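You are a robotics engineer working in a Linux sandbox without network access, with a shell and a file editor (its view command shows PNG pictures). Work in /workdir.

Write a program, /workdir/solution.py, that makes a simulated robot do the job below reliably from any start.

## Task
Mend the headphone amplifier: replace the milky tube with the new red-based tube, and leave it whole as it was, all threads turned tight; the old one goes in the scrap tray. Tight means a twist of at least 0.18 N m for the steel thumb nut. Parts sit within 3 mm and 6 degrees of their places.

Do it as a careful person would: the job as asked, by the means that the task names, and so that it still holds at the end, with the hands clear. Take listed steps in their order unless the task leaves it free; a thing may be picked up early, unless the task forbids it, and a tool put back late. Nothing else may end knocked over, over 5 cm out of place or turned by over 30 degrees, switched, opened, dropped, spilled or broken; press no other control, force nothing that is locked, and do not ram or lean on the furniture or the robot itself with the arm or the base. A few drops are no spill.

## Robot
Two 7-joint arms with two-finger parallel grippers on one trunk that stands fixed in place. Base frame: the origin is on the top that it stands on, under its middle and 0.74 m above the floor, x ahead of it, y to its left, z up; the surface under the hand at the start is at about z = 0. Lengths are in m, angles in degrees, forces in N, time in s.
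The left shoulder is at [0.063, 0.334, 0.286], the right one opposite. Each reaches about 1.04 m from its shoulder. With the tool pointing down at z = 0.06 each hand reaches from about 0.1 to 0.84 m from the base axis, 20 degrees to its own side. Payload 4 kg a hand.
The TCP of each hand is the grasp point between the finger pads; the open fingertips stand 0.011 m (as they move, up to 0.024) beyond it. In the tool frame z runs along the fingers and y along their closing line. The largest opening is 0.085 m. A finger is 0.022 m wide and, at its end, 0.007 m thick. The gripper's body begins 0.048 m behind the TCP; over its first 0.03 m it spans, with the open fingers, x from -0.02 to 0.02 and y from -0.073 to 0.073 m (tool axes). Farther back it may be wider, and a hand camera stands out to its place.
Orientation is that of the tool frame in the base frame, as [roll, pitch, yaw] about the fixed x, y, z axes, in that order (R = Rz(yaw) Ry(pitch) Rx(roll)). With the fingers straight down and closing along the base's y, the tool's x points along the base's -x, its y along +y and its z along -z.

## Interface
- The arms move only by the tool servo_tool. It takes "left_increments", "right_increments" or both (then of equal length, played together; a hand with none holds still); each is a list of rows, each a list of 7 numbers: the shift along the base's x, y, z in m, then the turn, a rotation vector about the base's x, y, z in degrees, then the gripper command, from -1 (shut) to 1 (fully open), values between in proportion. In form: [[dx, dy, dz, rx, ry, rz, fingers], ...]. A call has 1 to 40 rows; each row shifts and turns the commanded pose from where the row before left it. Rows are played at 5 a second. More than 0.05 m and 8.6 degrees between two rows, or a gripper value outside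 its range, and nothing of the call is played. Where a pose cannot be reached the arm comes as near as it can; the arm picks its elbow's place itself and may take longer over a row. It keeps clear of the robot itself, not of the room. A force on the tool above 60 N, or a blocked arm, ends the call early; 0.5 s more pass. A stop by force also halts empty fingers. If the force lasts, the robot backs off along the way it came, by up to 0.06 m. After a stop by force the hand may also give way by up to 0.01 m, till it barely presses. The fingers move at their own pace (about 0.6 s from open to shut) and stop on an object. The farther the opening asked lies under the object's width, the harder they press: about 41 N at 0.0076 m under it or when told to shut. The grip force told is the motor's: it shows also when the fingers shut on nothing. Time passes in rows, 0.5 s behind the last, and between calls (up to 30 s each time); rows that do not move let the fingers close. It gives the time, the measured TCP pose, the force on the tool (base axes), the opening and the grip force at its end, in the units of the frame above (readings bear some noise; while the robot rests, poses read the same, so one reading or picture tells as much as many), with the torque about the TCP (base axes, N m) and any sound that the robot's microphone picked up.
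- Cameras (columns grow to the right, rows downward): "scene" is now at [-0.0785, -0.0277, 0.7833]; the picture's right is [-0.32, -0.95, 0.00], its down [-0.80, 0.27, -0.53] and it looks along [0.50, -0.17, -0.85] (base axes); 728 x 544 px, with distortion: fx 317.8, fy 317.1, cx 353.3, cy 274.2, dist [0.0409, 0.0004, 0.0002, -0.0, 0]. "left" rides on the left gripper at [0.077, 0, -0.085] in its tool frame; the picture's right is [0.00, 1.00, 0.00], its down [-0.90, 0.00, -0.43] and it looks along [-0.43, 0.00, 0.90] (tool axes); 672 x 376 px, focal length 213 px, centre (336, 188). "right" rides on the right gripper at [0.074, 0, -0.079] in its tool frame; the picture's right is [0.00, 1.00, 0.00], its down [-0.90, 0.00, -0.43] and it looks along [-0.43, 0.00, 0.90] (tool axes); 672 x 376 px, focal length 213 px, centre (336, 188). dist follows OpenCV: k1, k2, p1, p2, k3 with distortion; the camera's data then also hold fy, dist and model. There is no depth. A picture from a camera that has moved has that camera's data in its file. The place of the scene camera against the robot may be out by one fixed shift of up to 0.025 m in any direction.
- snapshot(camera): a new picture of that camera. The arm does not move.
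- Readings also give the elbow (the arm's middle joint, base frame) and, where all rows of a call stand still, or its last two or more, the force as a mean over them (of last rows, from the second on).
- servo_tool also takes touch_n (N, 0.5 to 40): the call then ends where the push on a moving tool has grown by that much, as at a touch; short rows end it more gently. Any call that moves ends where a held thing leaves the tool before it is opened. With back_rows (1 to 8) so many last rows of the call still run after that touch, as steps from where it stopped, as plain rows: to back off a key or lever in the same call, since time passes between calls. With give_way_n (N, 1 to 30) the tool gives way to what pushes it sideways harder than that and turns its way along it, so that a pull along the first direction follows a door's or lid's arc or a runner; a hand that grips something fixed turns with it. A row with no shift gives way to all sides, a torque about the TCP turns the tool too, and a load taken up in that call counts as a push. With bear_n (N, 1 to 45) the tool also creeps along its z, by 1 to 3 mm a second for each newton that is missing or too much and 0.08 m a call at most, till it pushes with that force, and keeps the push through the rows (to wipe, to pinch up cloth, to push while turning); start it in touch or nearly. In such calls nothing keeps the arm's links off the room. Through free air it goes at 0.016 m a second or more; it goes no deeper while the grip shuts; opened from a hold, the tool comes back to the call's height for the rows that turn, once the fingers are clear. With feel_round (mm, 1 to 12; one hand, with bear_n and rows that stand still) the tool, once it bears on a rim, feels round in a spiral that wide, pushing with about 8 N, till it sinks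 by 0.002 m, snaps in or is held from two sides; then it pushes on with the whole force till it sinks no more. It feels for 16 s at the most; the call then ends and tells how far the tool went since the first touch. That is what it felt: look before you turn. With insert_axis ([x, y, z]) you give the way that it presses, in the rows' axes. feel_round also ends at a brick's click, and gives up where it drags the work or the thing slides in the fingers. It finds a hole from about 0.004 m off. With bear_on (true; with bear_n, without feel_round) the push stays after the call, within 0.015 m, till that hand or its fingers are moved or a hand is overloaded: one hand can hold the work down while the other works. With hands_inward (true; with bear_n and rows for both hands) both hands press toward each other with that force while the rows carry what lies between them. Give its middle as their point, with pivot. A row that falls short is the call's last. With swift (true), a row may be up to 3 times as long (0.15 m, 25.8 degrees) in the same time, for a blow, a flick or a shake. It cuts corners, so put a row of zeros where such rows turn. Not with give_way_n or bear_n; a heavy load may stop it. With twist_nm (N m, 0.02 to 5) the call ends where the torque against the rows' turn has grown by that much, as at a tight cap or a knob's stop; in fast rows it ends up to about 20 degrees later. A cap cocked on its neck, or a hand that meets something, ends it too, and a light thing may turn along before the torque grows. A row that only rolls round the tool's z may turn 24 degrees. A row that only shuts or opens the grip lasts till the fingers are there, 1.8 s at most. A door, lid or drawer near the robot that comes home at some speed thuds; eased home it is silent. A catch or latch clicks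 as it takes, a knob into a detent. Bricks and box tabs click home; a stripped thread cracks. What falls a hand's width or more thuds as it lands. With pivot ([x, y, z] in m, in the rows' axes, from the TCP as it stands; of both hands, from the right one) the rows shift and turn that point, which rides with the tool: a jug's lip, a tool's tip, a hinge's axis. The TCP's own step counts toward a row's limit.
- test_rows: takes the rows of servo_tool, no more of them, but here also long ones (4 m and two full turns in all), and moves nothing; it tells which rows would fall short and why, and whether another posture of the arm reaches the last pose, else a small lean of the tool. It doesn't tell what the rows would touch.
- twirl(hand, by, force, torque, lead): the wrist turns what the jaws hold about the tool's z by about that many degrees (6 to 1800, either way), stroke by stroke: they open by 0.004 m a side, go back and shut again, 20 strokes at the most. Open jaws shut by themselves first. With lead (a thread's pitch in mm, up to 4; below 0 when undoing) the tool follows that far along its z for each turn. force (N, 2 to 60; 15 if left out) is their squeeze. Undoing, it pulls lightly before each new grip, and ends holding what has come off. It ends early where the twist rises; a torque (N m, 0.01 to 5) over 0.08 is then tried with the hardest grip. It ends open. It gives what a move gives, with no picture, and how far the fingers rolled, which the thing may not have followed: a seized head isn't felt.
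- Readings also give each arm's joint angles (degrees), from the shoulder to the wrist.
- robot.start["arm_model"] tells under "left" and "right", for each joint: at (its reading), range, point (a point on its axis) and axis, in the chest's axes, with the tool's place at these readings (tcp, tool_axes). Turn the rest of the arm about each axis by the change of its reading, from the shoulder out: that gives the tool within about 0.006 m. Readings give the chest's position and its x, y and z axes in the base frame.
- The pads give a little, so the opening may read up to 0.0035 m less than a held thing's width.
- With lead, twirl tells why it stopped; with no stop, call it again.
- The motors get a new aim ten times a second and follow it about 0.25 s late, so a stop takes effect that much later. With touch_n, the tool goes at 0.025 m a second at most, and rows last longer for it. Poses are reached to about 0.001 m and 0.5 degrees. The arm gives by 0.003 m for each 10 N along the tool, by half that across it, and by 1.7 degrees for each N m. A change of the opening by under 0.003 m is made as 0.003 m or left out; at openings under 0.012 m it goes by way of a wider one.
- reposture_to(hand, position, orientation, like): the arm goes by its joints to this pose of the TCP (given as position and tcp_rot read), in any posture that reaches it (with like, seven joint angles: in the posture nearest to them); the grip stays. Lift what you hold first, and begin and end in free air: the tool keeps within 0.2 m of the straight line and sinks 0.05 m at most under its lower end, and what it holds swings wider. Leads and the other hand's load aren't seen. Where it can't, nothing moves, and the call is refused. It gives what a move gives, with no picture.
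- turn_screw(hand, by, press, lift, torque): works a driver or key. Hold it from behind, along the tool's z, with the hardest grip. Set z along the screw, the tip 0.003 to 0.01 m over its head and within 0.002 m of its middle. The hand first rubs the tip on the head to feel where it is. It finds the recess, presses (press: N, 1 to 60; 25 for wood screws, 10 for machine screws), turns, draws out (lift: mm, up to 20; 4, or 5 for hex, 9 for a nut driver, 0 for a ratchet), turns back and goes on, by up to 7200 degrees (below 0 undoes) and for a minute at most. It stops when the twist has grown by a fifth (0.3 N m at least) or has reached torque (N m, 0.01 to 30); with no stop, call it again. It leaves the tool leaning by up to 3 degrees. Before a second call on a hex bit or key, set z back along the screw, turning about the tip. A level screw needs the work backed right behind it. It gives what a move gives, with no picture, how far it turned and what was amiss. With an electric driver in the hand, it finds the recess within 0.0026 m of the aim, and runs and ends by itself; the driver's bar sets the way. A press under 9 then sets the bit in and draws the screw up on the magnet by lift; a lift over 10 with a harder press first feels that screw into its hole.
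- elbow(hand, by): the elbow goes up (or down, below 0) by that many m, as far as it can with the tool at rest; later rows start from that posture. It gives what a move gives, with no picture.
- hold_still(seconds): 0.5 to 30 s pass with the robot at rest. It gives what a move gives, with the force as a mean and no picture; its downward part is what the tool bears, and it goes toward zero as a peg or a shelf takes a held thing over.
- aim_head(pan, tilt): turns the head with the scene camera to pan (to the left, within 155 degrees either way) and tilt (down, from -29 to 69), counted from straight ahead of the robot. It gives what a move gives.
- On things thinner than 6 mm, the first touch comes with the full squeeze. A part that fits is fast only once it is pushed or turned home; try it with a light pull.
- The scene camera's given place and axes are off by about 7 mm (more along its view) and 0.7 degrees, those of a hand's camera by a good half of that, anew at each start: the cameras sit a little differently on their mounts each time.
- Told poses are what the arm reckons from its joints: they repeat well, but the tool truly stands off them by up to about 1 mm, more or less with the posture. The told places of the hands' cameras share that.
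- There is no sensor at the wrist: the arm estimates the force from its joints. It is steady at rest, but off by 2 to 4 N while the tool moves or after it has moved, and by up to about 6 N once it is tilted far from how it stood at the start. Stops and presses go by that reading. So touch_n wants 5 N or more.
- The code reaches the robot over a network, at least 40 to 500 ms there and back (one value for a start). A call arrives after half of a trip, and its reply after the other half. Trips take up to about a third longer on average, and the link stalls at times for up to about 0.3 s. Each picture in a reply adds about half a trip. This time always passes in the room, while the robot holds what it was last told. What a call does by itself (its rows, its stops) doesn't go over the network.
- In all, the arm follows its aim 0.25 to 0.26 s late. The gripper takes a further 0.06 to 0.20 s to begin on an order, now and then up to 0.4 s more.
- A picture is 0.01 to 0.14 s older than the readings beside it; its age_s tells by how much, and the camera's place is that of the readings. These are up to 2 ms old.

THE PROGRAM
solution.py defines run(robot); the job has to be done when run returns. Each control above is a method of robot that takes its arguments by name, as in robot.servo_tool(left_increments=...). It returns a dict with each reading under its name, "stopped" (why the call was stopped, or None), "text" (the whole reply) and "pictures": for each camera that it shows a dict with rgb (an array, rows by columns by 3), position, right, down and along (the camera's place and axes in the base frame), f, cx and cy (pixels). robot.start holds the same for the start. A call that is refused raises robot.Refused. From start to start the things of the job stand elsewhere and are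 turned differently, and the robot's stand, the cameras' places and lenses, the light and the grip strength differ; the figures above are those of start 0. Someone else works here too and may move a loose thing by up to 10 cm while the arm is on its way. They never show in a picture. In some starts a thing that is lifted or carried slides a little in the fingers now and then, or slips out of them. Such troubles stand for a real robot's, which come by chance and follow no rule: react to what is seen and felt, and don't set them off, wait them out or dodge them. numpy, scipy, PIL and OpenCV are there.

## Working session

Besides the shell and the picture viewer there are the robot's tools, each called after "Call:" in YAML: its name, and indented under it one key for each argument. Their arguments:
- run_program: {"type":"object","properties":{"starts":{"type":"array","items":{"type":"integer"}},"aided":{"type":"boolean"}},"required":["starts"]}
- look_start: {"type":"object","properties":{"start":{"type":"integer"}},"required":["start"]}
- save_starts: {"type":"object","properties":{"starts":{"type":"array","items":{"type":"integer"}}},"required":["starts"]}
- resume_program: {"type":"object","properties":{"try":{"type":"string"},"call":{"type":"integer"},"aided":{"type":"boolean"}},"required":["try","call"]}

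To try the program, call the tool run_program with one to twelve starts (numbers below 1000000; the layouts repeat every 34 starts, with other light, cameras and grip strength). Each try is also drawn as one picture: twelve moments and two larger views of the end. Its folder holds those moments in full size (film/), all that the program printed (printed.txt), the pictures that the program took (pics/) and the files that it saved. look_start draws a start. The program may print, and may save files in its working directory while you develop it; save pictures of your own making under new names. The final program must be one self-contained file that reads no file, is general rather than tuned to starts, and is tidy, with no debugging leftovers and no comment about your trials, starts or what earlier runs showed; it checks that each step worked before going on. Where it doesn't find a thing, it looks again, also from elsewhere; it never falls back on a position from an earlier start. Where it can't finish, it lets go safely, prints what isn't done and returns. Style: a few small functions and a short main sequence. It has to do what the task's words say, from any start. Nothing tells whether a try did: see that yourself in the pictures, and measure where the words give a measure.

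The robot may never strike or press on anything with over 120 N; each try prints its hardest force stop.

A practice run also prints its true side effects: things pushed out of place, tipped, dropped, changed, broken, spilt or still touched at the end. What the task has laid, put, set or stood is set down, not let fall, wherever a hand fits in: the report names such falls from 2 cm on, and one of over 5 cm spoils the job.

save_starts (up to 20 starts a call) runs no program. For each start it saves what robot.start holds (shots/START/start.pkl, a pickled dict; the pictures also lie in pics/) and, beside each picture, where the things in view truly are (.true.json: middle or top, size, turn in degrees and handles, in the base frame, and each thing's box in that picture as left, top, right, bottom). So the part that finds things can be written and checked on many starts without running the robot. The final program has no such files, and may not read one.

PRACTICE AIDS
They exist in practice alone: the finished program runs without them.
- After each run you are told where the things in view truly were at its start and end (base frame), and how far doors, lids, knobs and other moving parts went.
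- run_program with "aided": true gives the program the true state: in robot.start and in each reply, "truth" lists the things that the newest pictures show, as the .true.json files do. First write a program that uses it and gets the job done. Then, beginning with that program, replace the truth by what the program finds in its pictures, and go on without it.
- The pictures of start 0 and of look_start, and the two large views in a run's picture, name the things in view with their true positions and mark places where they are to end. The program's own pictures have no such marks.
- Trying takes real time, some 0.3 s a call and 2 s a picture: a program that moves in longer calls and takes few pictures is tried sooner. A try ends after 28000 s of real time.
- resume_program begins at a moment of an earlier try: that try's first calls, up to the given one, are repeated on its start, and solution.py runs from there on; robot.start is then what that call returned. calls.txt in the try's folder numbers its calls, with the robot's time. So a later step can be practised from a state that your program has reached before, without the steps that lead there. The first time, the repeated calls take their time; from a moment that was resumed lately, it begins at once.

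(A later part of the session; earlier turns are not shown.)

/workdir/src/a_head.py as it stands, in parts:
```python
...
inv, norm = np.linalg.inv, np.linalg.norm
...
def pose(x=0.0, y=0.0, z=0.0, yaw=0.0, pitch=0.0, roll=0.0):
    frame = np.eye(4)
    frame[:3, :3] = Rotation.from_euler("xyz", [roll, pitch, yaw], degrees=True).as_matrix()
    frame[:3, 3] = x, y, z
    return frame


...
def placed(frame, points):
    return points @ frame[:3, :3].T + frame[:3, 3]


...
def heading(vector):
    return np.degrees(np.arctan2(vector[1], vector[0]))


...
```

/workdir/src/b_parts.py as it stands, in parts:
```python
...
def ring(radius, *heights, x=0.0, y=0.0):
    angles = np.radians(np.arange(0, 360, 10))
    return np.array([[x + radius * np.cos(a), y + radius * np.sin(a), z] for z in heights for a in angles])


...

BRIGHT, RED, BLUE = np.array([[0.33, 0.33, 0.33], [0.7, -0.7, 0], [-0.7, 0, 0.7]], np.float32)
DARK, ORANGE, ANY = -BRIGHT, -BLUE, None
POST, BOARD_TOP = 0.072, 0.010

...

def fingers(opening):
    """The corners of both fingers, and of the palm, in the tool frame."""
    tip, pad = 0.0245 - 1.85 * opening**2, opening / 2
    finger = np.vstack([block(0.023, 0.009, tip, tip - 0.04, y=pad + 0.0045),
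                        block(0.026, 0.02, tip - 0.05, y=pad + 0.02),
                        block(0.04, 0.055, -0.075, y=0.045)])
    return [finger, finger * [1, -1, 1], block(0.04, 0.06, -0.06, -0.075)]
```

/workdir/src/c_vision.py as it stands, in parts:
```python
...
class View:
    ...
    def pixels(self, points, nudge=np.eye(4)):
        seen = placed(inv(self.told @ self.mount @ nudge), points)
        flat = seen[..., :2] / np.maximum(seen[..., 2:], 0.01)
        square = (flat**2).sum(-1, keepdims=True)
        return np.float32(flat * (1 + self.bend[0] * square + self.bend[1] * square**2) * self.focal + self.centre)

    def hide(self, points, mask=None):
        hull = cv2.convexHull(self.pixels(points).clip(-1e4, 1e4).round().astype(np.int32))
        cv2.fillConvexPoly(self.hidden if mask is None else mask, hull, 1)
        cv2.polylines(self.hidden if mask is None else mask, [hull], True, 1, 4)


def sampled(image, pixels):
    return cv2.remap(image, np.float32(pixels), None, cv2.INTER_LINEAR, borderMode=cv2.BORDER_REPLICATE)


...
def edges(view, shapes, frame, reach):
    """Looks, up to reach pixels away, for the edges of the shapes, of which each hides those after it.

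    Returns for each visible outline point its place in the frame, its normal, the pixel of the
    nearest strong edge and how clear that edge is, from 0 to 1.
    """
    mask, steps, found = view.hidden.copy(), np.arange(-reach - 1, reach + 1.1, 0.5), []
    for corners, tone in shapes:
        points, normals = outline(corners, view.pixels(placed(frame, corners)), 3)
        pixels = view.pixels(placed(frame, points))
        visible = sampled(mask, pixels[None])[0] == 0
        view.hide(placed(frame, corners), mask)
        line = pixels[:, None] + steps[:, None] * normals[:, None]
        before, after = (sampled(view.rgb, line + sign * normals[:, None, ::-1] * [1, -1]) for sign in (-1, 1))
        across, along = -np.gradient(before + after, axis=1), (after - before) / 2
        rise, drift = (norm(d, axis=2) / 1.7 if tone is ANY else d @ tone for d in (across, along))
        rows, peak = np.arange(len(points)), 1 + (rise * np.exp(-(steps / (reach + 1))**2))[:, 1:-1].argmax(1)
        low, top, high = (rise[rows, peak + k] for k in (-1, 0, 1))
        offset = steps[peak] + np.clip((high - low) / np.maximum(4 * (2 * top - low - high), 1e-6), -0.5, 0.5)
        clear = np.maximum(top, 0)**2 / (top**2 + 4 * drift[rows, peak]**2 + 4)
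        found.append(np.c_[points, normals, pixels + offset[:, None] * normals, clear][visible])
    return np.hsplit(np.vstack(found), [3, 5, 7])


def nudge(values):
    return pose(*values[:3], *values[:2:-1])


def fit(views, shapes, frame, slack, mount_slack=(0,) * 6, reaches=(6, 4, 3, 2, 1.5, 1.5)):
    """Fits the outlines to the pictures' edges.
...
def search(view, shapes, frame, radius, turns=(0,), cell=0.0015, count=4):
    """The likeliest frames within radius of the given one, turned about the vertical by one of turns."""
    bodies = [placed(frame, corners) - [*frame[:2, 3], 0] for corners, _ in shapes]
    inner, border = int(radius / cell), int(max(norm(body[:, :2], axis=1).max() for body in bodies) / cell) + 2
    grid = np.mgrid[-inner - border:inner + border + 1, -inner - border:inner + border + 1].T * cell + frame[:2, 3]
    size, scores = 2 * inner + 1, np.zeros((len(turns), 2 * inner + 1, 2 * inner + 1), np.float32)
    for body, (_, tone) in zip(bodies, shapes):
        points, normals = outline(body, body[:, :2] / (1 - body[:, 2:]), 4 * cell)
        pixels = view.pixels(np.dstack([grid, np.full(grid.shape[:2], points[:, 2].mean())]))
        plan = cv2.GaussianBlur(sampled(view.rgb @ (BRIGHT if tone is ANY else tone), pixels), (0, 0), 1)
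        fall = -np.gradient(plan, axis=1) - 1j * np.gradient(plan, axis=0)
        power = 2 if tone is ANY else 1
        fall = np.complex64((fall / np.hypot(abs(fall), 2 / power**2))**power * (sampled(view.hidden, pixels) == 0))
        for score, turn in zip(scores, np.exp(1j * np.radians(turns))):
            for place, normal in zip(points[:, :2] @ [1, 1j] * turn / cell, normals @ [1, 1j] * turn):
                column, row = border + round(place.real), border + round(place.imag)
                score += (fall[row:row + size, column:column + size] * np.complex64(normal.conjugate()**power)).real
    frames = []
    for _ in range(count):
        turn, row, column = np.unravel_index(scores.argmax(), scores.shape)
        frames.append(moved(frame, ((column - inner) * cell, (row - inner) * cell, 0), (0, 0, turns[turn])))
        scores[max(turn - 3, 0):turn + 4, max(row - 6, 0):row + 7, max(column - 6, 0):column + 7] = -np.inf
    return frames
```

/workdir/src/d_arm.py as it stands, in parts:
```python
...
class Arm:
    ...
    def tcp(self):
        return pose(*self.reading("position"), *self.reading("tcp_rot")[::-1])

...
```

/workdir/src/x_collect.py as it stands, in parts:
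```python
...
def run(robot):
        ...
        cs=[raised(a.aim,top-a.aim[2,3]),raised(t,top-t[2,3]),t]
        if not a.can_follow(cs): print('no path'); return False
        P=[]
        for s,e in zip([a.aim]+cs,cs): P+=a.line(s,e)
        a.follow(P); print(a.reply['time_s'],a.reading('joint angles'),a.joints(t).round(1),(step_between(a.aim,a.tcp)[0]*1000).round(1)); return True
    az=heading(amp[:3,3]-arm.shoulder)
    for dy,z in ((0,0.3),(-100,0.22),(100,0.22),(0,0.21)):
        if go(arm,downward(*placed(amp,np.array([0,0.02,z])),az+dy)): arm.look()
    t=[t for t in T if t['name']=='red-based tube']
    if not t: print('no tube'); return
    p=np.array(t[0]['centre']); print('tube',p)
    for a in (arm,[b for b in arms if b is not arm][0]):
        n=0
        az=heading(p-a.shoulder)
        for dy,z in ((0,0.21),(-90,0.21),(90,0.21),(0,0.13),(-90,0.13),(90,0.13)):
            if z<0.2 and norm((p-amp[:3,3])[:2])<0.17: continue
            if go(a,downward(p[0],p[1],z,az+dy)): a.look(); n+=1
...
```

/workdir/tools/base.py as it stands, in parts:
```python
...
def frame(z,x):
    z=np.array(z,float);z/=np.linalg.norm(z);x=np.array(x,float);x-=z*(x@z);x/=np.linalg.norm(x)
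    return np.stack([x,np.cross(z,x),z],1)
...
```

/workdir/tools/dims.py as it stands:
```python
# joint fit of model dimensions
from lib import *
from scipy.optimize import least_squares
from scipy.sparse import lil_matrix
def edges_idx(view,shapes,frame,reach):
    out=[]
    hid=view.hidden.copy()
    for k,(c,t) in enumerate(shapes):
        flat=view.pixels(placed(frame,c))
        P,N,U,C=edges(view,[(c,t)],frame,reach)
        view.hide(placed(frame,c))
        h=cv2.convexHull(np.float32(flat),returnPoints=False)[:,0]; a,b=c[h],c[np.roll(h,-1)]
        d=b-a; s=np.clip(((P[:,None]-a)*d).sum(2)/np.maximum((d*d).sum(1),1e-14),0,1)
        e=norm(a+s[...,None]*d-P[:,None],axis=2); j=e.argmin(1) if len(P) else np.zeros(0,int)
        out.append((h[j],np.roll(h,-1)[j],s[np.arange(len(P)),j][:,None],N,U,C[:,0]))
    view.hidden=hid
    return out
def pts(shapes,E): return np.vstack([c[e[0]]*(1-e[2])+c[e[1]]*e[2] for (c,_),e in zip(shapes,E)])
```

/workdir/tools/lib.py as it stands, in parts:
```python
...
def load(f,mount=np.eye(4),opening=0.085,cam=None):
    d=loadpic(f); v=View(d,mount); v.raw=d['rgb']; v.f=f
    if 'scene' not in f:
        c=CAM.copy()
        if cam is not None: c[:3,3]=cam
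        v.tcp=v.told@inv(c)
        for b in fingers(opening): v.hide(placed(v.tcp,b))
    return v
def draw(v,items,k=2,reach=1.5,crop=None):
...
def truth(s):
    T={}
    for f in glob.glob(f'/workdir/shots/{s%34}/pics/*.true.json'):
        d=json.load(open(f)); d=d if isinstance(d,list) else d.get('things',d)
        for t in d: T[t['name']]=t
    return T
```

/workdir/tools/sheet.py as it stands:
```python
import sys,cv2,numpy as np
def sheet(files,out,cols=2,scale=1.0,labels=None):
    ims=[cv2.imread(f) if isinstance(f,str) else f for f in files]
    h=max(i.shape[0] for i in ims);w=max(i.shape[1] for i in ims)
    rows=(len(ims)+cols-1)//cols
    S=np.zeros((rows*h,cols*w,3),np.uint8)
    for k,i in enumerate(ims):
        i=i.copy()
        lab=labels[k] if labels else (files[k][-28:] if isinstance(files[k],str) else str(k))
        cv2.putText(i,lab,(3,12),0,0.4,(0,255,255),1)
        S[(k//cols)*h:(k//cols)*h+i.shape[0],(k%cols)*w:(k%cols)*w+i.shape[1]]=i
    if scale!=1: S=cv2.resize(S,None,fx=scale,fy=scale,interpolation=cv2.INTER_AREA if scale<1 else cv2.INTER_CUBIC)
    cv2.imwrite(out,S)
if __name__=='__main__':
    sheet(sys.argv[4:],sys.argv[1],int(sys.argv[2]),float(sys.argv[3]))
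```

View /workdir/view/s1.png

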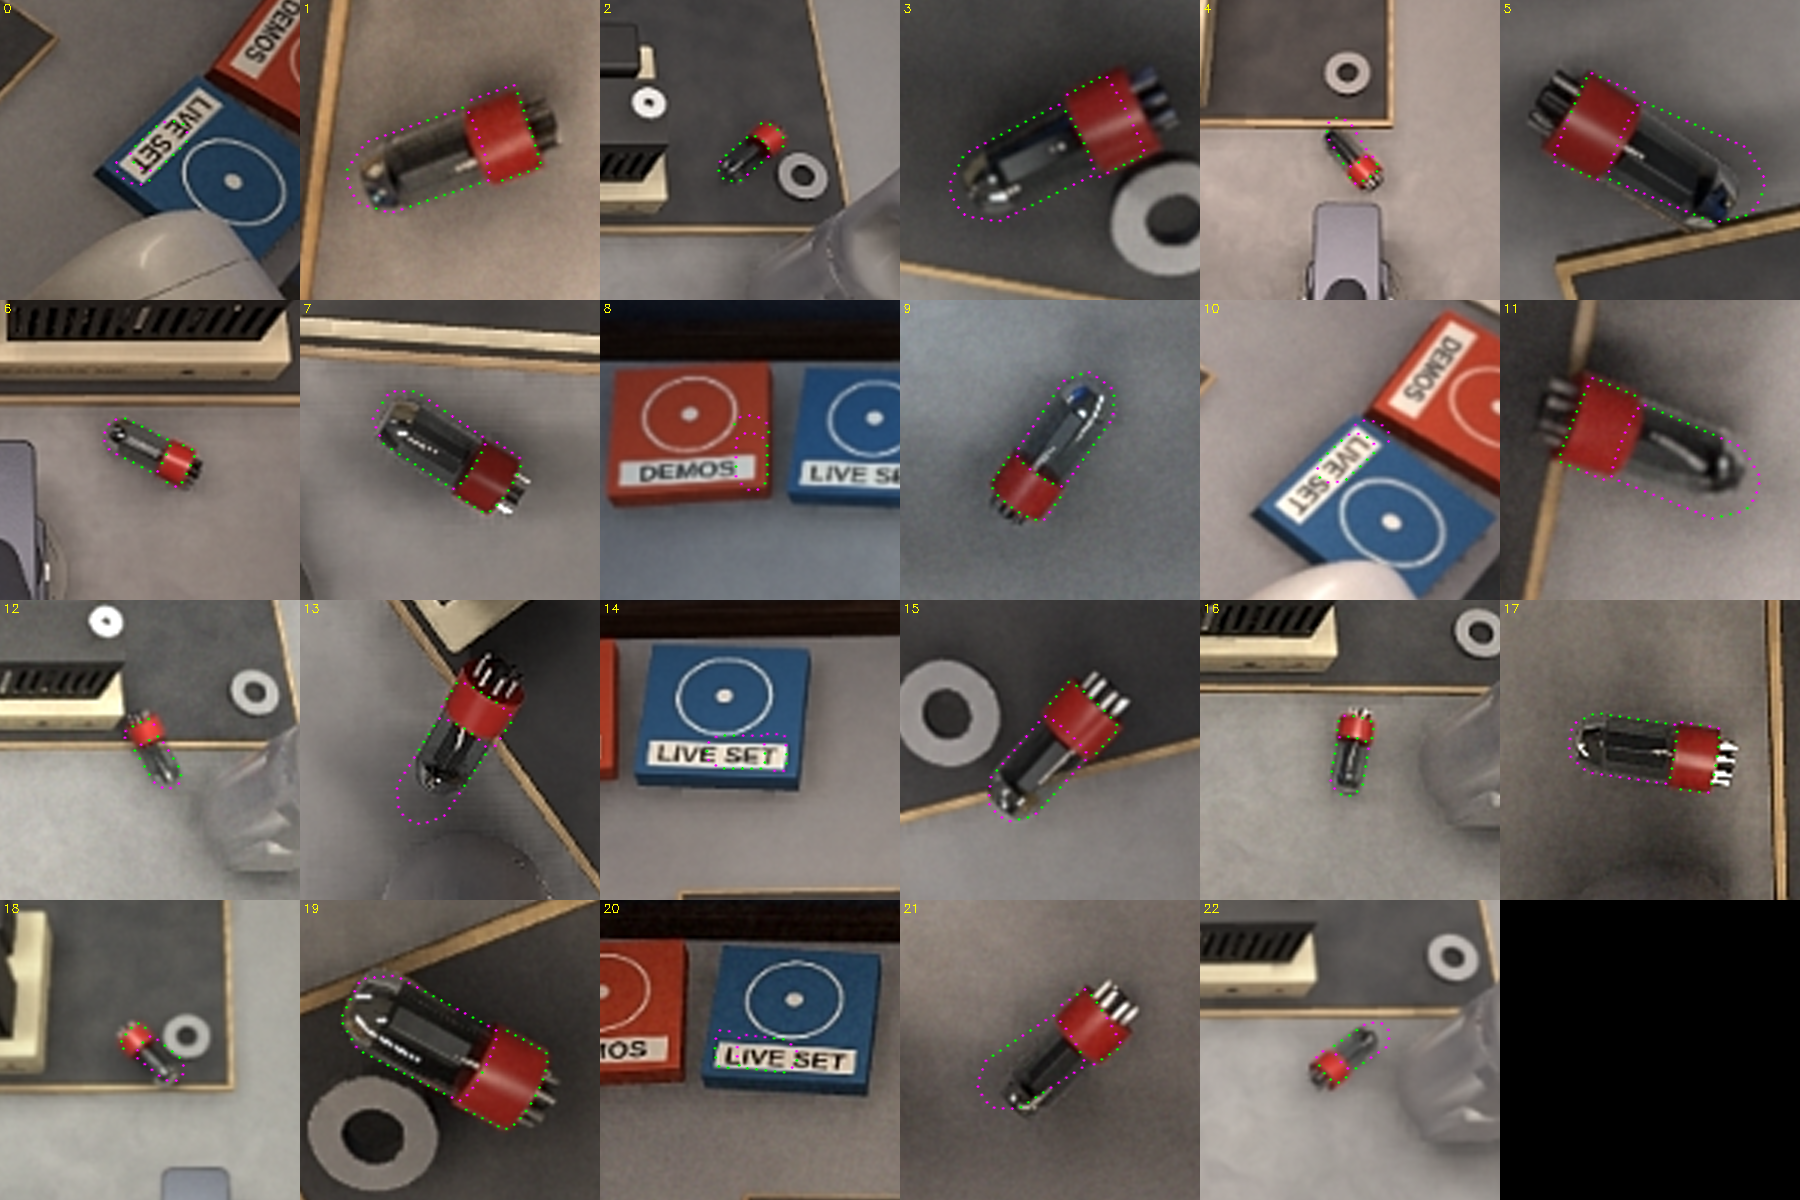

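```bash
cd /workdir; python3 - <<'EOF'
s=open('src/b_parts.py').read()
a=s.index("BRIGHT, RED, BLUE"); b=s.index("POST, BOARD_TOP")
s=s[:a]+'''def bright(rgb):
    return rgb.mean(-1)


def dark(rgb):
    return -rgb.mean(-1)


def red(rgb):
    return 0.25 * np.maximum(rgb[..., 0] - 2 * rgb[..., 1] + rgb[..., 1:].min(-1), 0)


def blue(rgb):
    return 0.5 * np.maximum(rgb[..., 2] - rgb[..., 0], 0)


def orange(rgb):
    return 0.25 * (rgb[..., 0] - rgb[..., 2])


ANY = None
'''+s[b:]
for k in ('BRIGHT','DARK','RED','BLUE','ORANGE'): s=s.replace(', '+k+')',', '+k.lower()+')')
a=s.index("TUBE = "); b=s.index("\n\n\ndef fingers")
s=s[:a]+'''TUBE = [(np.vstack([ring(0.013, 0.026, 0.062), ring(0.007, 0.071)]), ANY), (ring(0.0145, 0.008, 0.026), red)]
LYING_TUBE = [(ring(0.0145, 0.008, 0.026), red), (ring(0.0075, 0.028, 0.064), dark)]'''+s[b:]
open('src/b_parts.py','w').write(s)
s=open('src/c_vision.py').read()
s=s.replace('''        across, along = -np.gradient(before + after, axis=1), (after - before) / 2
        rise, drift = (norm(d, axis=2) / 1.7 if tone is ANY else d @ tone for d in (across, along))
''','''        if tone:
            before, after = tone(before), tone(after)
        rise, drift = -np.gradient(before + after, axis=1), (after - before) / 2
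        if not tone:
            rise, drift = norm(rise, axis=2) / 1.7, norm(drift, axis=2) / 1.7
''').replace("sampled(view.rgb @ (BRIGHT if tone is ANY else tone), pixels)","(tone or bright)(sampled(view.rgb, pixels))").replace("power = 2 if tone is ANY else 1","power = 1 if tone else 2")
open('src/c_vision.py','w').write(s)
EOF
cat > /tmp/t4.py <<'EOF'
import sys; sys.path.insert(0,'tools')
from lib import *
TUBE=LYING_TUBE
def lying(x,y,z,yaw): return pose(x,y,z,yaw,90)@pose(z=-0.0355)
def desc(fr): return np.r_[placed(fr,np.array([0,0,0.0355]))*1000,heading(fr[:3,2]),np.degrees(np.arcsin(fr[2,2]))].round(0).astype(int)
ims=[]
for s in (0,1,2,3,5,8,9,11,14,15,18,30):
    T=truth(s).get('red-based tube'); C=np.load(f'/tmp/cal{s}.npy')
    print(s,T and (T['centre'],T['tilt']))
    fs=sorted(glob.glob(f'runs/021_start{s}/pics/*.png'))[3:]
    main=fs[3][-9:]; z=T['centre'][2] if T else 0.014
    for k,f in enumerate(fs):
        v=load(f,C[1] if f.endswith(main) else np.eye(4))
        if 3<k<7 or k==1: continue
        t=time.time()
        if k<4: c=search(v,TUBE,lying(0.25,0,0.019,0),0.65,np.arange(0,360,10),0.003)
        else: c=search(v,TUBE,lying(*v.tcp[:2,3],z,0),0.12,np.arange(0,360,10),0.0015)
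        R=[fit([v],TUBE,g,(0.002 if k>3 else 0,0.01,0.01,10,5 if k>3 else 0,0),reaches=(4,3,2,1.5,1.5)) for g in c]; 
        def sup(fr,sh):
            P,N,U,Cl=edges(v,sh,fr,1.5); e=norm(v.pixels(placed(fr,P))-U,axis=1); return (Cl[:,0]/(1+e**4)).sum()/(len(e)+3)
        b=max(R,key=lambda r:r[2]+sup(r[0],TUBE[:1]))
        print('  ',f[-13:-4],desc(b[0]),np.round([r[2] for r in R],2),np.round([sup(r[0],TUBE[:1]) for r in R],2))
        if k in(0,len(fs)-1): ims.append(draw(v,[(TUBE,b[0])],3,crop=(placed(b[0],np.array([0,0,0.035])),50)))
sheet(ims,'view/s1.png',6,0.8)
EOF
python3 /tmp/t4.py
```

```text
0 ([0.315, 0.068, 0.014], 92)
   006_scene [ 314   78   19 -106    0] [0.41 0.27 0.17 0.2 ] [0.41 0.14 0.15 0.11]
   008_right [ 587 -256   19  -48    0] [0.09 0.34 0.04 0.16] [0.07 0.02 0.02 0.04]
   012_right [318  74  19 -90   0] [0.28 0.18 0.17 0.2 ] [0.24 0.21 0.12 0.19]
   026_right [320 101  12  82  -4] [0.32 0.33 0.22 0.16] [0.4  0.55 0.36 0.14]
   029_right [320 105  16  80   3] [0.24 0.29 0.39 0.21] [0.31 0.33 0.63 0.2 ]
   033_right [316  66  14 -99  -1] [0.51 0.22 0.39 0.15] [0.58 0.15 0.61 0.04]
   036_right [315  66  13 -97  -1] [0.4  0.22 0.22 0.17] [0.51 0.27 0.28 0.17]
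   040_right [ 313   70   10 -102   -6] [0.44 0.22 0.18 0.17] [0.64 0.25 0.17 0.15]
   044_right [316  66  13 -98  -1] [0.49 0.2  0.25 0.21] [0.65 0.13 0.38 0.17]
1 ([0.197, -0.302, 0.024], 92)
   006_scene [ 209 -332   19 -102    0] [0.27 0.31 0.29 0.21] [0.11 0.34 0.35 0.24]
   008_right [ 187 -311   19  156    0] [0.29 0.16 0.16 0.14] [0.37 0.17 0.1  0.13]
   /012_left [502 272  19 107   0] [0.11 0.14 0.21 0.06] [0.04 0.04 0.11 0.01]
   /026_left [ 189 -304   24  149    1] [0.27 0.19 0.18 0.16] [0.27 0.25 0.14 0.19]
   /030_left [ 219 -328   24  -45    1] [0.22 0.36 0.27 0.23] [0.24 0.62 0.32 0.19]
   /034_left [ 195 -299   23  128   -1] [0.46 0.35 0.16 0.17] [0.54 0.53 0.1  0.13]
   /038_left [ 218 -329   25  -48    2] [0.19 0.4  0.23 0.18] [0.16 0.68 0.25 0.15]
2 ([0.139, -0.001, 0.014], 92)
   006_scene [146  21  19  46   0] [0.5  0.29 0.27 0.19] [0.43 0.44 0.3  0.13]
   008_right [147 -12  19  -2   0] [0.22 0.1  0.2  0.23] [0.15 0.14 0.15 0.15]
   012_right [127  -8  19  49   0] [0.26 0.16 0.12 0.16] [0.19 0.21 0.02 0.23]
   026_right [140  -2  13  41  -1] [0.4  0.27 0.14 0.15] [0.45 0.26 0.05 0.  ]
   029_right [140  -2  13  32  -1] [0.36 0.18 0.19 0.3 ] [0.36 0.15 0.11 0.28]
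   033_right [140   1  14  42   0] [0.52 0.36 0.31 0.15] [0.57 0.6  0.35 0.16]
   036_right [139  -1  13  40   0] [0.4 0.2 0.3 0.1] [0.47 0.16 0.46 0.03]
   040_right [136  -6  14  31   0] [0.29 0.14 0.23 0.11] [0.25 0.03 0.07 0.09]
   044_right [139   1  15  44   1] [0.49 0.11 0.34 0.16] [0.57 0.08 0.51 0.13]
3 ([0.087, -0.117, 0.014], 92)
   006_scene [  51 -156   19 -118    0] [0.36 0.34 0.17 0.18] [0.4  0.57 0.23 0.09]
   008_right [ 845 -285   19   11    0] [0.18 0.18 0.13 0.06] [0.08 0.07 0.07 0.01]
   /012_left [  92 -119   19   51    0] [0.37 0.17 0.12 0.27] [0.43 0.06 0.04 0.16]
   /026_left [  86 -115   14   67    0] [0.49 0.4  0.21 0.16] [0.45 0.47 0.26 0.15]
   /029_left [  89 -116   14   62    0] [0.49 0.33 0.41 0.16] [0.62 0.44 0.5  0.2 ]
   /033_left [  85 -117   12   68   -2] [0.32 0.46 0.24 0.32] [0.29 0.52 0.16 0.44]
5 None
   006_scene [508 287  19 106   0] [0.14 0.31 0.16 0.1 ] [0.16 0.15 0.1  0.06]
   008_right [ 118 -510   19   -3    0] [0.29 0.35 0.26 0.25] [0.2  0.4  0.14 0.24]
   /012_left [505 273  19 108   0] [0.18 0.16 0.18 0.16] [0.07 0.11 0.14 0.11]
   028_right [ 118 -508   13   -9   -1] [0.27 0.44 0.44 0.35] [0.29 0.45 0.46 0.52]
   032_right [ 122 -502   15  -10    2] [0.46 0.32 0.44 0.24] [0.5  0.48 0.41 0.16]
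   036_right [  90 -501   14  164    0] [0.21 0.23 0.25 0.3 ] [0.24 0.24 0.18 0.48]
8 ([0.3, 0.051, 0.018], 102)
   006_scene [303  52  19  40   0] [0.4  0.25 0.13 0.12] [0.42 0.3  0.04 0.1 ]
   008_right [ 592 -261   19  -49    0] [0.12 0.35 0.22 0.04] [0.08 0.03 0.13 0.01]
   011_right [304  47  19  15   0] [0.35 0.14 0.17 0.22] [0.4  0.15 0.09 0.1 ]
   026_right [299  48  17  34  -1] [0.4  0.21 0.27 0.2 ] [0.46 0.18 0.25 0.12]
   029_right [303  50  16  28  -3] [0.46 0.34 0.29 0.3 ] [0.62 0.51 0.27 0.29]
   033_right [303  54  17  40  -2] [0.52 0.39 0.37 0.35] [0.55 0.31 0.58 0.27]
   036_right [300  50  17  37  -2] [0.29 0.36 0.14 0.24] [0.31 0.48 0.08 0.17]
   040_right [300  51  14  29  -7] [0.5  0.25 0.39 0.07] [0.66 0.17 0.43 0.  ]
   044_right [304  54  17  41  -2] [0.5  0.39 0.22 0.35] [0.56 0.56 0.13 0.35]
9 ([0.122, -0.243, 0.021], 108)
   006_scene [ 147 -222   19   22    0] [0.4  0.47 0.33 0.2 ] [0.42 0.59 0.31 0.16]
   008_right [ 129 -242   19 -132    0] [0.26 0.38 0.23 0.17] [0.22 0.32 0.2  0.18]
   /012_left [ 117 -249   19 -152    0] [0.34 0.26 0.26 0.19] [0.43 0.39 0.38 0.08]
   034_right [ 116 -246   21 -154    0] [0.35 0.31 0.31 0.26] [0.42 0.41 0.37 0.33]
11 ([0.216, -0.37, 0.024], 92)
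   006_scene [ 235 -365   19 -149    0] [0.51 0.24 0.28 0.16] [0.57 0.16 0.15 0.2 ]
   008_right [ 238 -374   19  -90    0] [0.3  0.3  0.17 0.31] [0.29 0.38 0.24 0.38]
   /012_left [ 510  243   19 -117    0] [0.12 0.16 0.11 0.14] [0.04 0.11 0.08 0.1 ]
   030_right [ 216 -365   24 -163    0] [0.29 0.25 0.14 0.14] [0.32 0.25 0.21 0.15]
   034_right [ 215 -369   23 -166   -1] [0.16 0.25 0.13 0.12] [0.13 0.3  0.15 0.16]
   038_right [ 211 -363   25 -153    1] [0.49 0.24 0.2  0.13] [0.57 0.3  0.03 0.08]
14 ([0.072, -0.226, 0.014], 92)
   006_scene [  74 -216   19  163    0] [0.52 0.26 0.13 0.2 ] [0.42 0.16 0.16 0.28]
   008_right [ 636 -309   19   29    0] [0.08 0.09 0.18 0.12] [0.02 0.05 0.09 0.04]
   /012_left [  71 -222   19  160    0] [0.37 0.13 0.12 0.16] [0.39 0.09 0.05 0.06]
   032_right [  74 -224   13  166   -2] [0.55 0.52 0.25 0.55] [0.65 0.63 0.14 0.59]
15 ([0.205, 0.041, 0.024], 92)
   006_scene [ 223   34   19 -129    0] [0.37 0.32 0.23 0.21] [0.32 0.33 0.09 0.15]
   008_right [211  70  19 178   0] [0.25 0.22 0.27 0.14] [0.25 0.22 0.29 0.08]
   012_right [ 205   31   19 -129    0] [0.34 0.26 0.23 0.14] [0.38 0.25 0.19 0.13]
   026_right [ 201   41   26 -146    3] [0.5  0.15 0.48 0.13] [0.58 0.15 0.54 0.07]
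   029_right [ 201   42   24 -147    0] [0.47 0.16 0.18 0.32] [0.59 0.19 0.12 0.22]
   033_right [ 204   42   23 -145   -1] [0.54 0.26 0.41 0.13] [0.56 0.33 0.66 0.18]
   036_right [ 201   41   26 -146    2] [0.35 0.44 0.21 0.17] [0.54 0.48 0.24 0.12]
   040_right [231  64  24  39   0] [0.33 0.28 0.14 0.4 ] [0.37 0.33 0.18 0.72]
   044_right [ 204   40   22 -142   -3] [0.49 0.26 0.31 0.13] [0.55 0.28 0.5  0.03]
18 ([0.129, -0.488, 0.014], 92)
   006_scene [527 366  19 -98   0] [0.27 0.31 0.18 0.16] [0.16 0.22 0.11 0.16]
   008_right [ 131 -483   19  158    0] [0.42 0.16 0.22 0.26] [0.5  0.19 0.22 0.41]
   /012_left [508 272  19 108   0] [0.21 0.16 0.2  0.08] [0.06 0.11 0.14 0.07]
   028_right [ 125 -486   15  166    1] [0.53 0.22 0.16 0.11] [0.57 0.19 0.07 0.04]
   032_right [ 130 -489   14  166    0] [0.4  0.19 0.11 0.32] [0.45 0.19 0.11 0.47]
   036_right [ 124 -485   15  157    2] [0.51 0.51 0.2  0.14] [0.62 0.62 0.13 0.08]
30 ([0.084, -0.238, 0.014], 92)
   006_scene [ 103 -227   19  -53    0] [0.39 0.28 0.19 0.18] [0.4  0.34 0.3  0.24]
   008_right [ 652 -197   19   32    0] [0.08 0.15 0.08 0.16] [0.   0.05 0.06 0.  ]
   /012_left [  64 -209   19  128    0] [0.37 0.14 0.35 0.2 ] [0.4  0.11 0.53 0.15]
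```

View /workdir/view/s1.png

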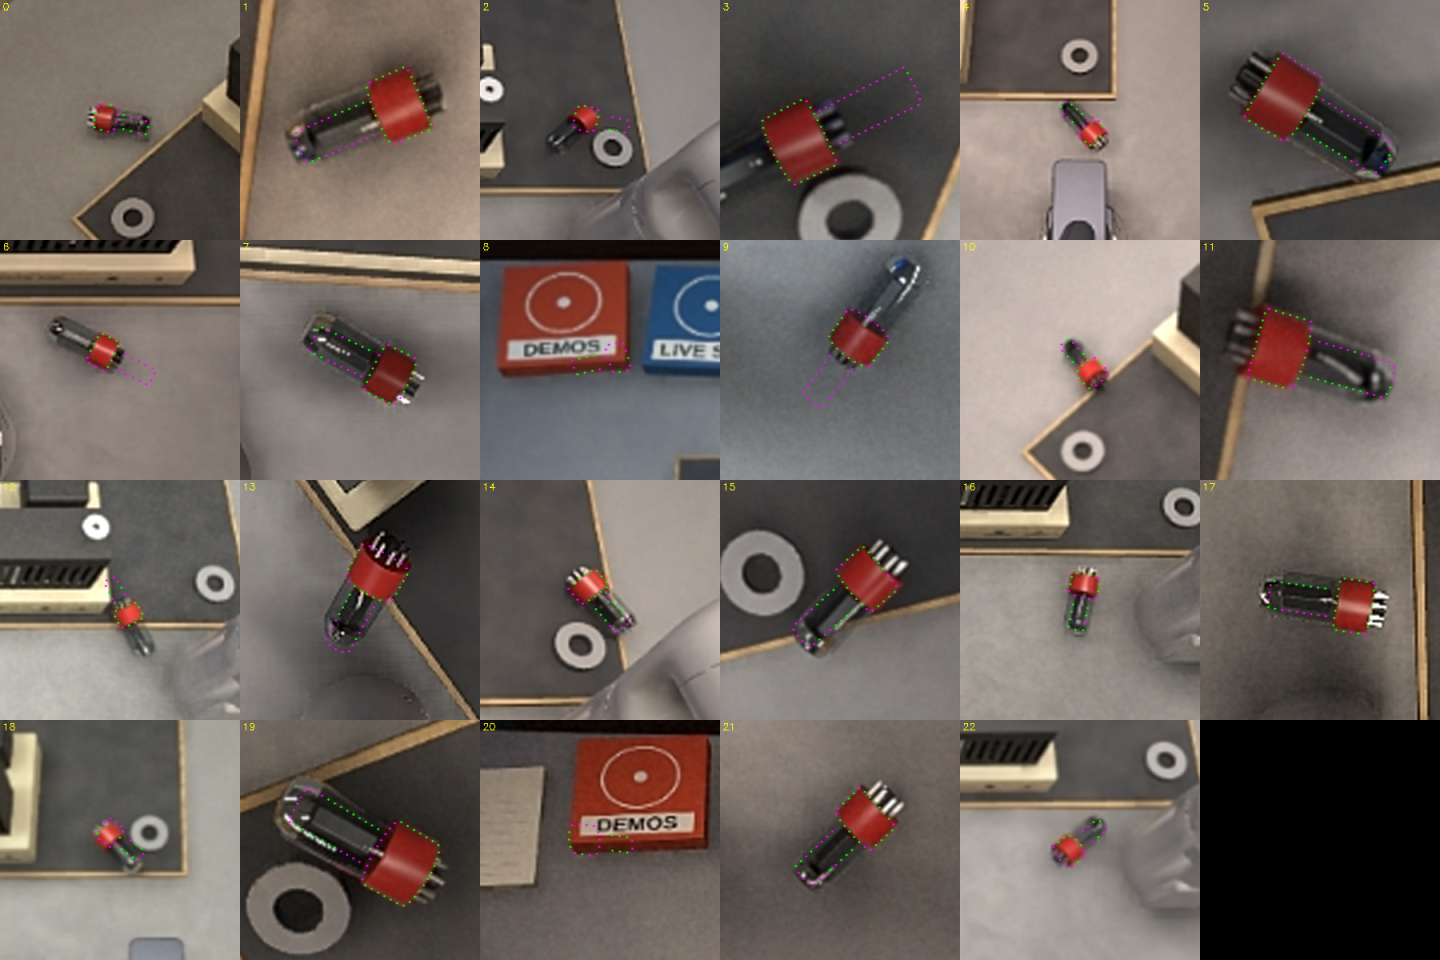

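```bash
cd /workdir; cat > /tmp/t5.py <<'EOF'
import sys; sys.path.insert(0,'tools')
from dims import *
def lying(x,y,z,yaw,t=0): return pose(x,y,z,yaw,90+t)@pose(z=-0.0355)
def desc(fr): return np.r_[placed(fr,np.array([0,0,0.0355]))*1000,heading(fr[:3,2]),np.degrees(np.arcsin(fr[2,2]))].round(1)
ims=[]
for s,g in ((0,(0.315,0.068,0.014,-98,2)),(2,(0.139,-0.001,0.014,41,2)),(15,(0.205,0.041,0.024,-143,2)),(8,(0.3,0.051,0.018,34,12))):
    C=np.load(f'/tmp/cal{s}.npy'); V=[load(f,C[1]) for f in sorted(glob.glob(f'runs/021_start{s}/pics/*.png'))[10:]]
    fr=lying(*g); x=np.r_[14.5,18,np.zeros(5)]
    M=lambda x:[(ring(x[0]/1000,0.017-x[1]/2000,0.017+x[1]/2000),red)]
    F=lambda x:fr@pose(z=0.017)@nudge(np.r_[x[2:5]/1000,x[5:7],0])@pose(z=-0.017)
    for reach in (4,3,2,2,1.5):
        E=[edges_idx(v,M(x),F(x),reach) for v in V]
        res=lambda x:np.concatenate([((v.pixels(placed(F(x),pts(M(x),e))).astype(float)-e[0][4])*e[0][3]).sum(1)*e[0][5] for v,e in zip(V,E)])
        r=least_squares(res,x,loss='cauchy',f_scale=reach/3,diff_step=None,jac=lambda x:np.transpose([(res(x+.1*u)-res(x))/.1 for u in np.eye(7)])); x=r.x
    print(s,x[:2],desc(F(x)),np.median(abs(r.fun)))
    ims+=[draw(v,[(M(x),F(x))],6,crop=(placed(F(x),np.array([0,0,0.017])),27)) for v in V]
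sheet(ims,'view/s1.png',6,0.8)
EOF
python3 /tmp/t5.py
```

```text
0 [13.7887 18.3393] [314.4  66.4  15.6 -99.8   0.1] 0.23369944546810037
2 [13.4795 15.928 ] [139.   -0.2  18.   40.2  -4.1] 0.3302311887453886
15 [14.1875 17.2263] [ 203.    40.3   25.8 -141.5   -2. ] 0.26247323091883734
8 [13.8954 18.6009] [301.7  51.2  19.3  34.  -11.1] 0.2762216085767793
```

View /workdir/view/s1.png

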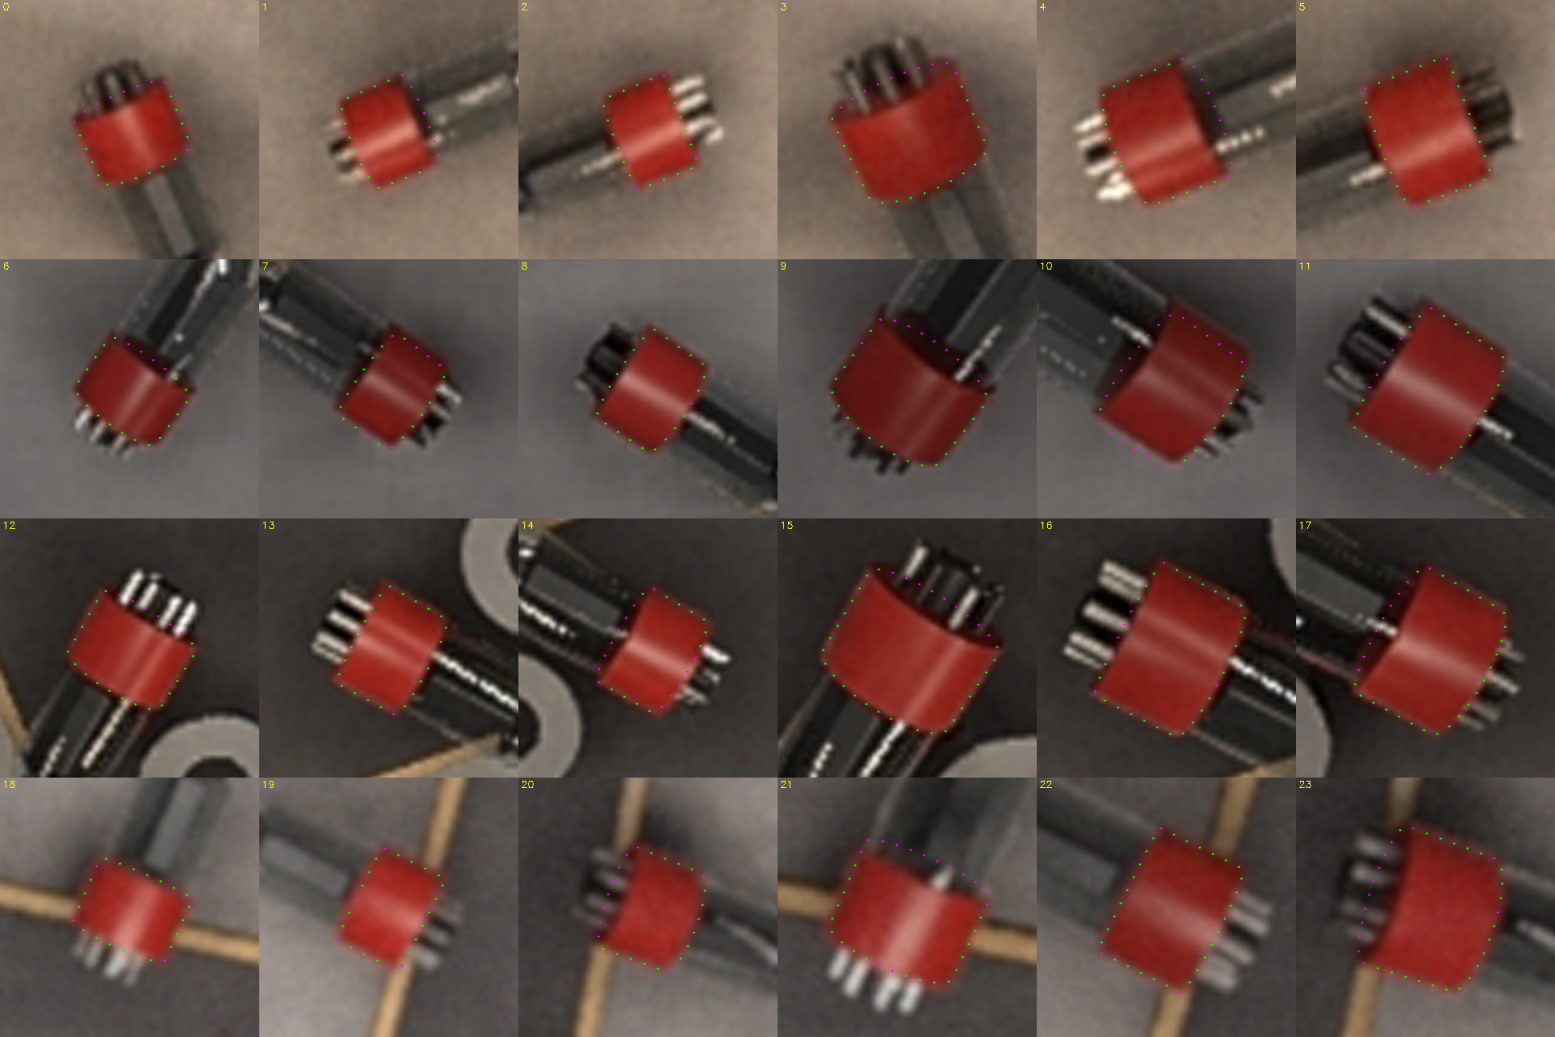

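```bash
cd /workdir; python3 - <<'EOF'
s=open('src/b_parts.py').read()
s=s.replace("\nLYING_TUBE = [(ring(0.0145, 0.008, 0.026), red), (ring(0.0075, 0.028, 0.064), dark)]","")
s=s.replace("ring(0.013, 0.026, 0.062), ring(0.007, 0.071)]), ANY), (ring(0.0145, 0.008, 0.026), red)]","ring(0.013, 0.027, 0.062), ring(0.007, 0.071)]), ANY), (ring(0.0142, 0.008, 0.027), red)]")
open('src/b_parts.py','w').write(s)
s=open('src/c_vision.py').read()
s=s.replace('''    def hide(self''','''    def plan(self, centre, height, cells, cell):
        """The plane at this height as seen from above, and where it is in plain view."""
        grid = np.mgrid[-cells:cells + 1, -cells:cells + 1].T * cell + centre[:2]
        pixels = self.pixels(np.dstack([grid, np.full(grid.shape[:2], height)]))
        return sampled(self.rgb, pixels), sampled(self.hidden, pixels) == 0

    def hide(self''')
s=s.replace('''    grid = np.mgrid[-inner - border:inner + border + 1, -inner - border:inner + border + 1].T * cell + frame[:2, 3]
''','').replace('''        pixels = view.pixels(np.dstack([grid, np.full(grid.shape[:2], points[:, 2].mean())]))
        plan = cv2.GaussianBlur((tone or bright)(sampled(view.rgb, pixels)), (0, 0), 1)
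''','''        plan, visible = view.plan(frame[:3, 3], points[:, 2].mean(), inner + border, cell)
        plan = cv2.GaussianBlur((tone or bright)(plan), (0, 0), 1)
''').replace("* (sampled(view.hidden, pixels) == 0))","* visible)")
s+='''

def red_bases(view, centre, radius, height):
    """The middles of the red patches that are as large as the base of a lying tube."""
    cells, cell = int(radius / 0.001), 0.001
    plan, visible = view.plan(centre, height, cells, cell)
    mask = np.uint8((red(plan) > 0.17 * (bright(plan) + 10)) & visible)
    mask = cv2.morphologyEx(mask, cv2.MORPH_CLOSE, np.ones((5, 5)))
    for contour in cv2.findContours(mask, cv2.RETR_EXTERNAL, cv2.CHAIN_APPROX_NONE)[0]:
        middle, sides, _ = cv2.minAreaRect(contour)
        if 13 < min(sides) < 36 and 21 < max(sides) < 52 and cv2.contourArea(contour) > 0.6 * sides[0] * sides[1]:
            yield np.r_[centre[:2] + (np.array(middle) - cells) * cell, height]


def glass_heading(view, base):
    """The heading in which a tube's glass lies from its base, and how much it stands out there."""
    headings = np.arange(0, 360, 2)
    offsets = np.r_[-19, -17, -11:12:2, 17, 19] * 0.001
    spots = (np.arange(0.014, 0.051, 0.002)[:, None] + 1j * offsets) * np.exp(1j * np.radians(headings))[:, None, None]
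    pixels = view.pixels(base + np.stack([spots.real, spots.imag, 0 * spots.real], -1)).reshape(len(headings), -1, 2)
    shade = np.log(bright(sampled(view.rgb, pixels)) + 10).reshape(spots.shape)
    contrast = np.minimum(*(abs(shade[..., 2:-2] - flank.mean(2, keepdims=True)) for flank in (shade[..., :2], shade[..., -2:])))
    visible = sampled(view.hidden, pixels).reshape(spots.shape)[..., 2:-2] == 0
    scores = (np.minimum(contrast, 0.35) * visible).mean((1, 2)) / 0.35
    scores = sum(np.roll(scores, k) for k in range(-3, 4)) / 7
    return headings[scores.argmax()], scores.max(), np.roll(scores, -scores.argmax())[20:-20].max()
'''
open('src/c_vision.py','w').write(s)
EOF
cat > /tmp/t4.py <<'EOF'
import sys; sys.path.insert(0,'tools')
from lib import *
for s in (0,1,2,3,5,8,9,11,14,15,18,30):
    T=truth(s).get('red-based tube'); C=np.load(f'/tmp/cal{s}.npy')
    print(s,T and (T['centre'],T['tilt']))
    fs=sorted(glob.glob(f'runs/021_start{s}/pics/*.png'))[3:]
    main=fs[3][-9:]; z=T['centre'][2] if T else 0.014
    for k,f in enumerate(fs):
        v=load(f,C[1] if f.endswith(main) else np.eye(4))
        out=''
        for b in (red_bases(v,np.array([0.25,0]),0.65,0.019) if k<7 else red_bases(v,v.tcp[:2,3],0.15,z)):
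            h,sc,s2=glass_heading(v,b); c=b+0.0175*np.array([np.cos(np.radians(h)),np.sin(np.radians(h)),0])
            out+=f' | {c[0]*1000:.0f} {c[1]*1000:.0f} h{h} {sc:.2f} {s2:.2f}'
            if k>6:
                out+=' up %.2f'%max(fit([v],TUBE,g,(0.003,0.003,0,0,0,0),reaches=(4,3,2,1.5))[2] for g in search(v,TUBE,pose(b[0],b[1],z-0.014),0.03))
        if out or k>6: print('  ',f[-13:-4],out)
EOF
python3 /tmp/t4.py
```

```text
0 ([0.315, 0.068, 0.014], 92)
   006_scene  | 311 81 h250 0.74 0.47
   012_right  | 317 69 h268 0.57 0.42
   015_right  | 321 72 h282 0.46 0.26
   022_right  | 321 70 h280 0.69 0.43
   026_right  | 314 66 h262 0.71 0.27 up 0.25
   029_right  | 316 69 h264 0.52 0.40 up 0.23
   033_right  | 313 67 h254 0.67 0.38 up 0.25
   036_right  | 314 65 h260 0.75 0.35 up 0.22
   040_right  | 316 70 h264 0.58 0.35 up 0.20
   044_right  | 313 67 h252 0.65 0.48 up 0.30
1 ([0.197, -0.302, 0.024], 92)
   006_scene  | 196 -317 h192 0.57 0.52
   008_right  | 192 -302 h130 0.57 0.54
   /015_left  | 195 -327 h190 0.62 0.59
   /019_left  | 201 -310 h116 0.77 0.65
   /026_left  | 194 -326 h228 0.57 0.46 up 0.24
   /030_left  | 193 -328 h224 0.65 0.54 up 0.22
   /034_left  | 194 -325 h228 0.63 0.55 up 0.21
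   /038_left  | 193 -327 h226 0.67 0.59 up 0.17
2 ([0.139, -0.001, 0.014], 92)
   006_scene  | 144 19 h40 0.88 0.32
   008_right  | 130 -30 h258 0.84 0.72
   012_right  | 133 1 h52 0.75 0.38
   015_right  | 134 -4 h44 0.85 0.38
   019_right  | 133 1 h52 0.81 0.47
   022_right  | 131 -1 h54 0.94 0.36
   026_right  | 137 -2 h44 0.69 0.34 up 0.19
   029_right  | 138 -3 h36 0.71 0.32 up 0.19
   033_right  | 140 -0 h42 0.77 0.41 up 0.27
   036_right  | 135 -4 h44 0.74 0.47 up 0.18
   040_right  | 138 -6 h28 0.69 0.52 up 0.19
   044_right  | 140 1 h44 0.78 0.46 up 0.17
3 ([0.087, -0.117, 0.014], 92)
   006_scene  | 68 -125 h64 0.62 0.37
   /012_left  | 91 -120 h54 0.65 0.39
   /015_left  | 89 -119 h58 0.74 0.34
   /022_left  | 88 -149 h298 0.52 0.33
   /026_left  | 89 -115 h60 0.81 0.37 up 0.29
   /029_left  | 87 -115 h66 0.59 0.38 up 0.27
   /033_left  | 87 -118 h60 0.78 0.50 up 0.19
5 None
   008_right  | 116 -515 h332 0.57 0.36
   028_right  | 116 -511 h340 0.74 0.40 up 0.17
   032_right  | 120 -505 h342 0.72 0.41 up 0.20
   036_right  | 122 -510 h346 0.65 0.39 up 0.23
8 ([0.3, 0.051, 0.018], 102)
   006_scene  | 306 53 h36 0.76 0.48
   011_right  | 304 49 h18 0.70 0.35
   022_right  | 303 50 h14 0.75 0.39
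   026_right  | 300 50 h34 0.61 0.33 up 0.21
   029_right  | 302 50 h26 0.47 0.26 up 0.21
   033_right  | 302 53 h40 0.65 0.45 up 0.27
   036_right  | 295 52 h24 0.75 0.42 up 0.16
   040_right  | 301 48 h20 0.52 0.42 up 0.14
   044_right  | 303 53 h42 0.61 0.38 up 0.22
9 ([0.122, -0.243, 0.021], 108)
   006_scene  | 130 -212 h90 0.75 0.67
   008_right  | 127 -246 h234 0.71 0.52
   /012_left  | 118 -248 h206 0.74 0.57
   /016_left  | 144 -228 h60 0.75 0.69
   /024_left  | 118 -248 h206 0.74 0.68
   034_right  | 149 -231 h20 0.78 0.69 up 0.20
11 ([0.216, -0.37, 0.024], 92)
   008_right  | 230 -370 h236 0.74 0.57
   /015_left  | 215 -371 h194 0.85 0.49
   /020_left  | 212 -378 h218 0.83 0.58
   030_right  | 218 -367 h202 0.67 0.40 up 0.23
   034_right  | 215 -371 h198 0.61 0.50 up 0.25
   038_right  | 211 -362 h200 0.69 0.36 up 0.19
14 ([0.072, -0.226, 0.014], 92)
   006_scene  | 77 -216 h164 0.84 0.37
   /012_left  | 69 -223 h162 0.75 0.41
   /015_left  | 73 -221 h152 0.55 0.42
   /022_left  | 68 -223 h162 0.74 0.53
   032_right 
15 ([0.205, 0.041, 0.024], 92)
   006_scene  | 224 33 h252 0.61 0.45
   /007_left  | 216 21 h268 0.73 0.69
   012_right  | 218 25 h284 0.68 0.67
   015_right  | 207 29 h252 0.73 0.66
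   019_right  | 206 30 h234 0.78 0.68
   026_right  | 220 33 h282 0.65 0.62 up 0.25
   029_right  | 206 37 h234 0.71 0.61 up 0.18
   033_right  | 210 37 h238 0.65 0.63 up 0.21
   036_right  | 210 33 h248 0.68 0.63 up 0.20
   040_right  | 205 37 h234 0.76 0.67 up 0.17
   044_right  | 210 38 h236 0.69 0.63 up 0.14
18 ([0.129, -0.488, 0.014], 92)
   008_right  | 133 -479 h136 0.53 0.41
   /015_left  | 131 -478 h156 0.70 0.59
   028_right  | 126 -485 h166 0.63 0.49 up 0.24
   032_right  | 133 -489 h164 0.67 0.49 up 0.22
   036_right  | 123 -486 h160 0.70 0.51 up 0.20
30 ([0.084, -0.238, 0.014], 92)
   006_scene  | 105 -228 h306 0.69 0.32
   /012_left  | 86 -236 h312 0.65 0.38
   /015_left  | 87 -238 h312 0.65 0.34
   /022_left  | 87 -234 h318 0.64 0.43
```

```bash
cd /workdir; cat > /tmp/t6.py <<'EOF'
import sys; sys.path.insert(0,'tools')
from lib import *
ims=[]
for s in (0,1,2,9,11,14,15,18):
    T=truth(s).get('red-based tube'); C=np.load(f'/tmp/cal{s}.npy')
    fs=sorted(glob.glob(f'runs/021_start{s}/pics/*.png'))[3:]
    main=fs[3][-9:]
    for f in [fs[0],fs[3]]+fs[-3:]:
        v=load(f,C[1] if f.endswith(main) else np.eye(4))
        p,vis=v.plan(np.array(T['centre']),T['centre'][2],120,0.0005)
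        p=(255*(p/255)**0.6).astype('uint8')[::-1,:,::-1]; ims.append(np.ascontiguousarray(p))
sheet(ims,'view/s1.png',10,0.8)
EOF
python3 /tmp/t6.py
```

```text
(no output)
```

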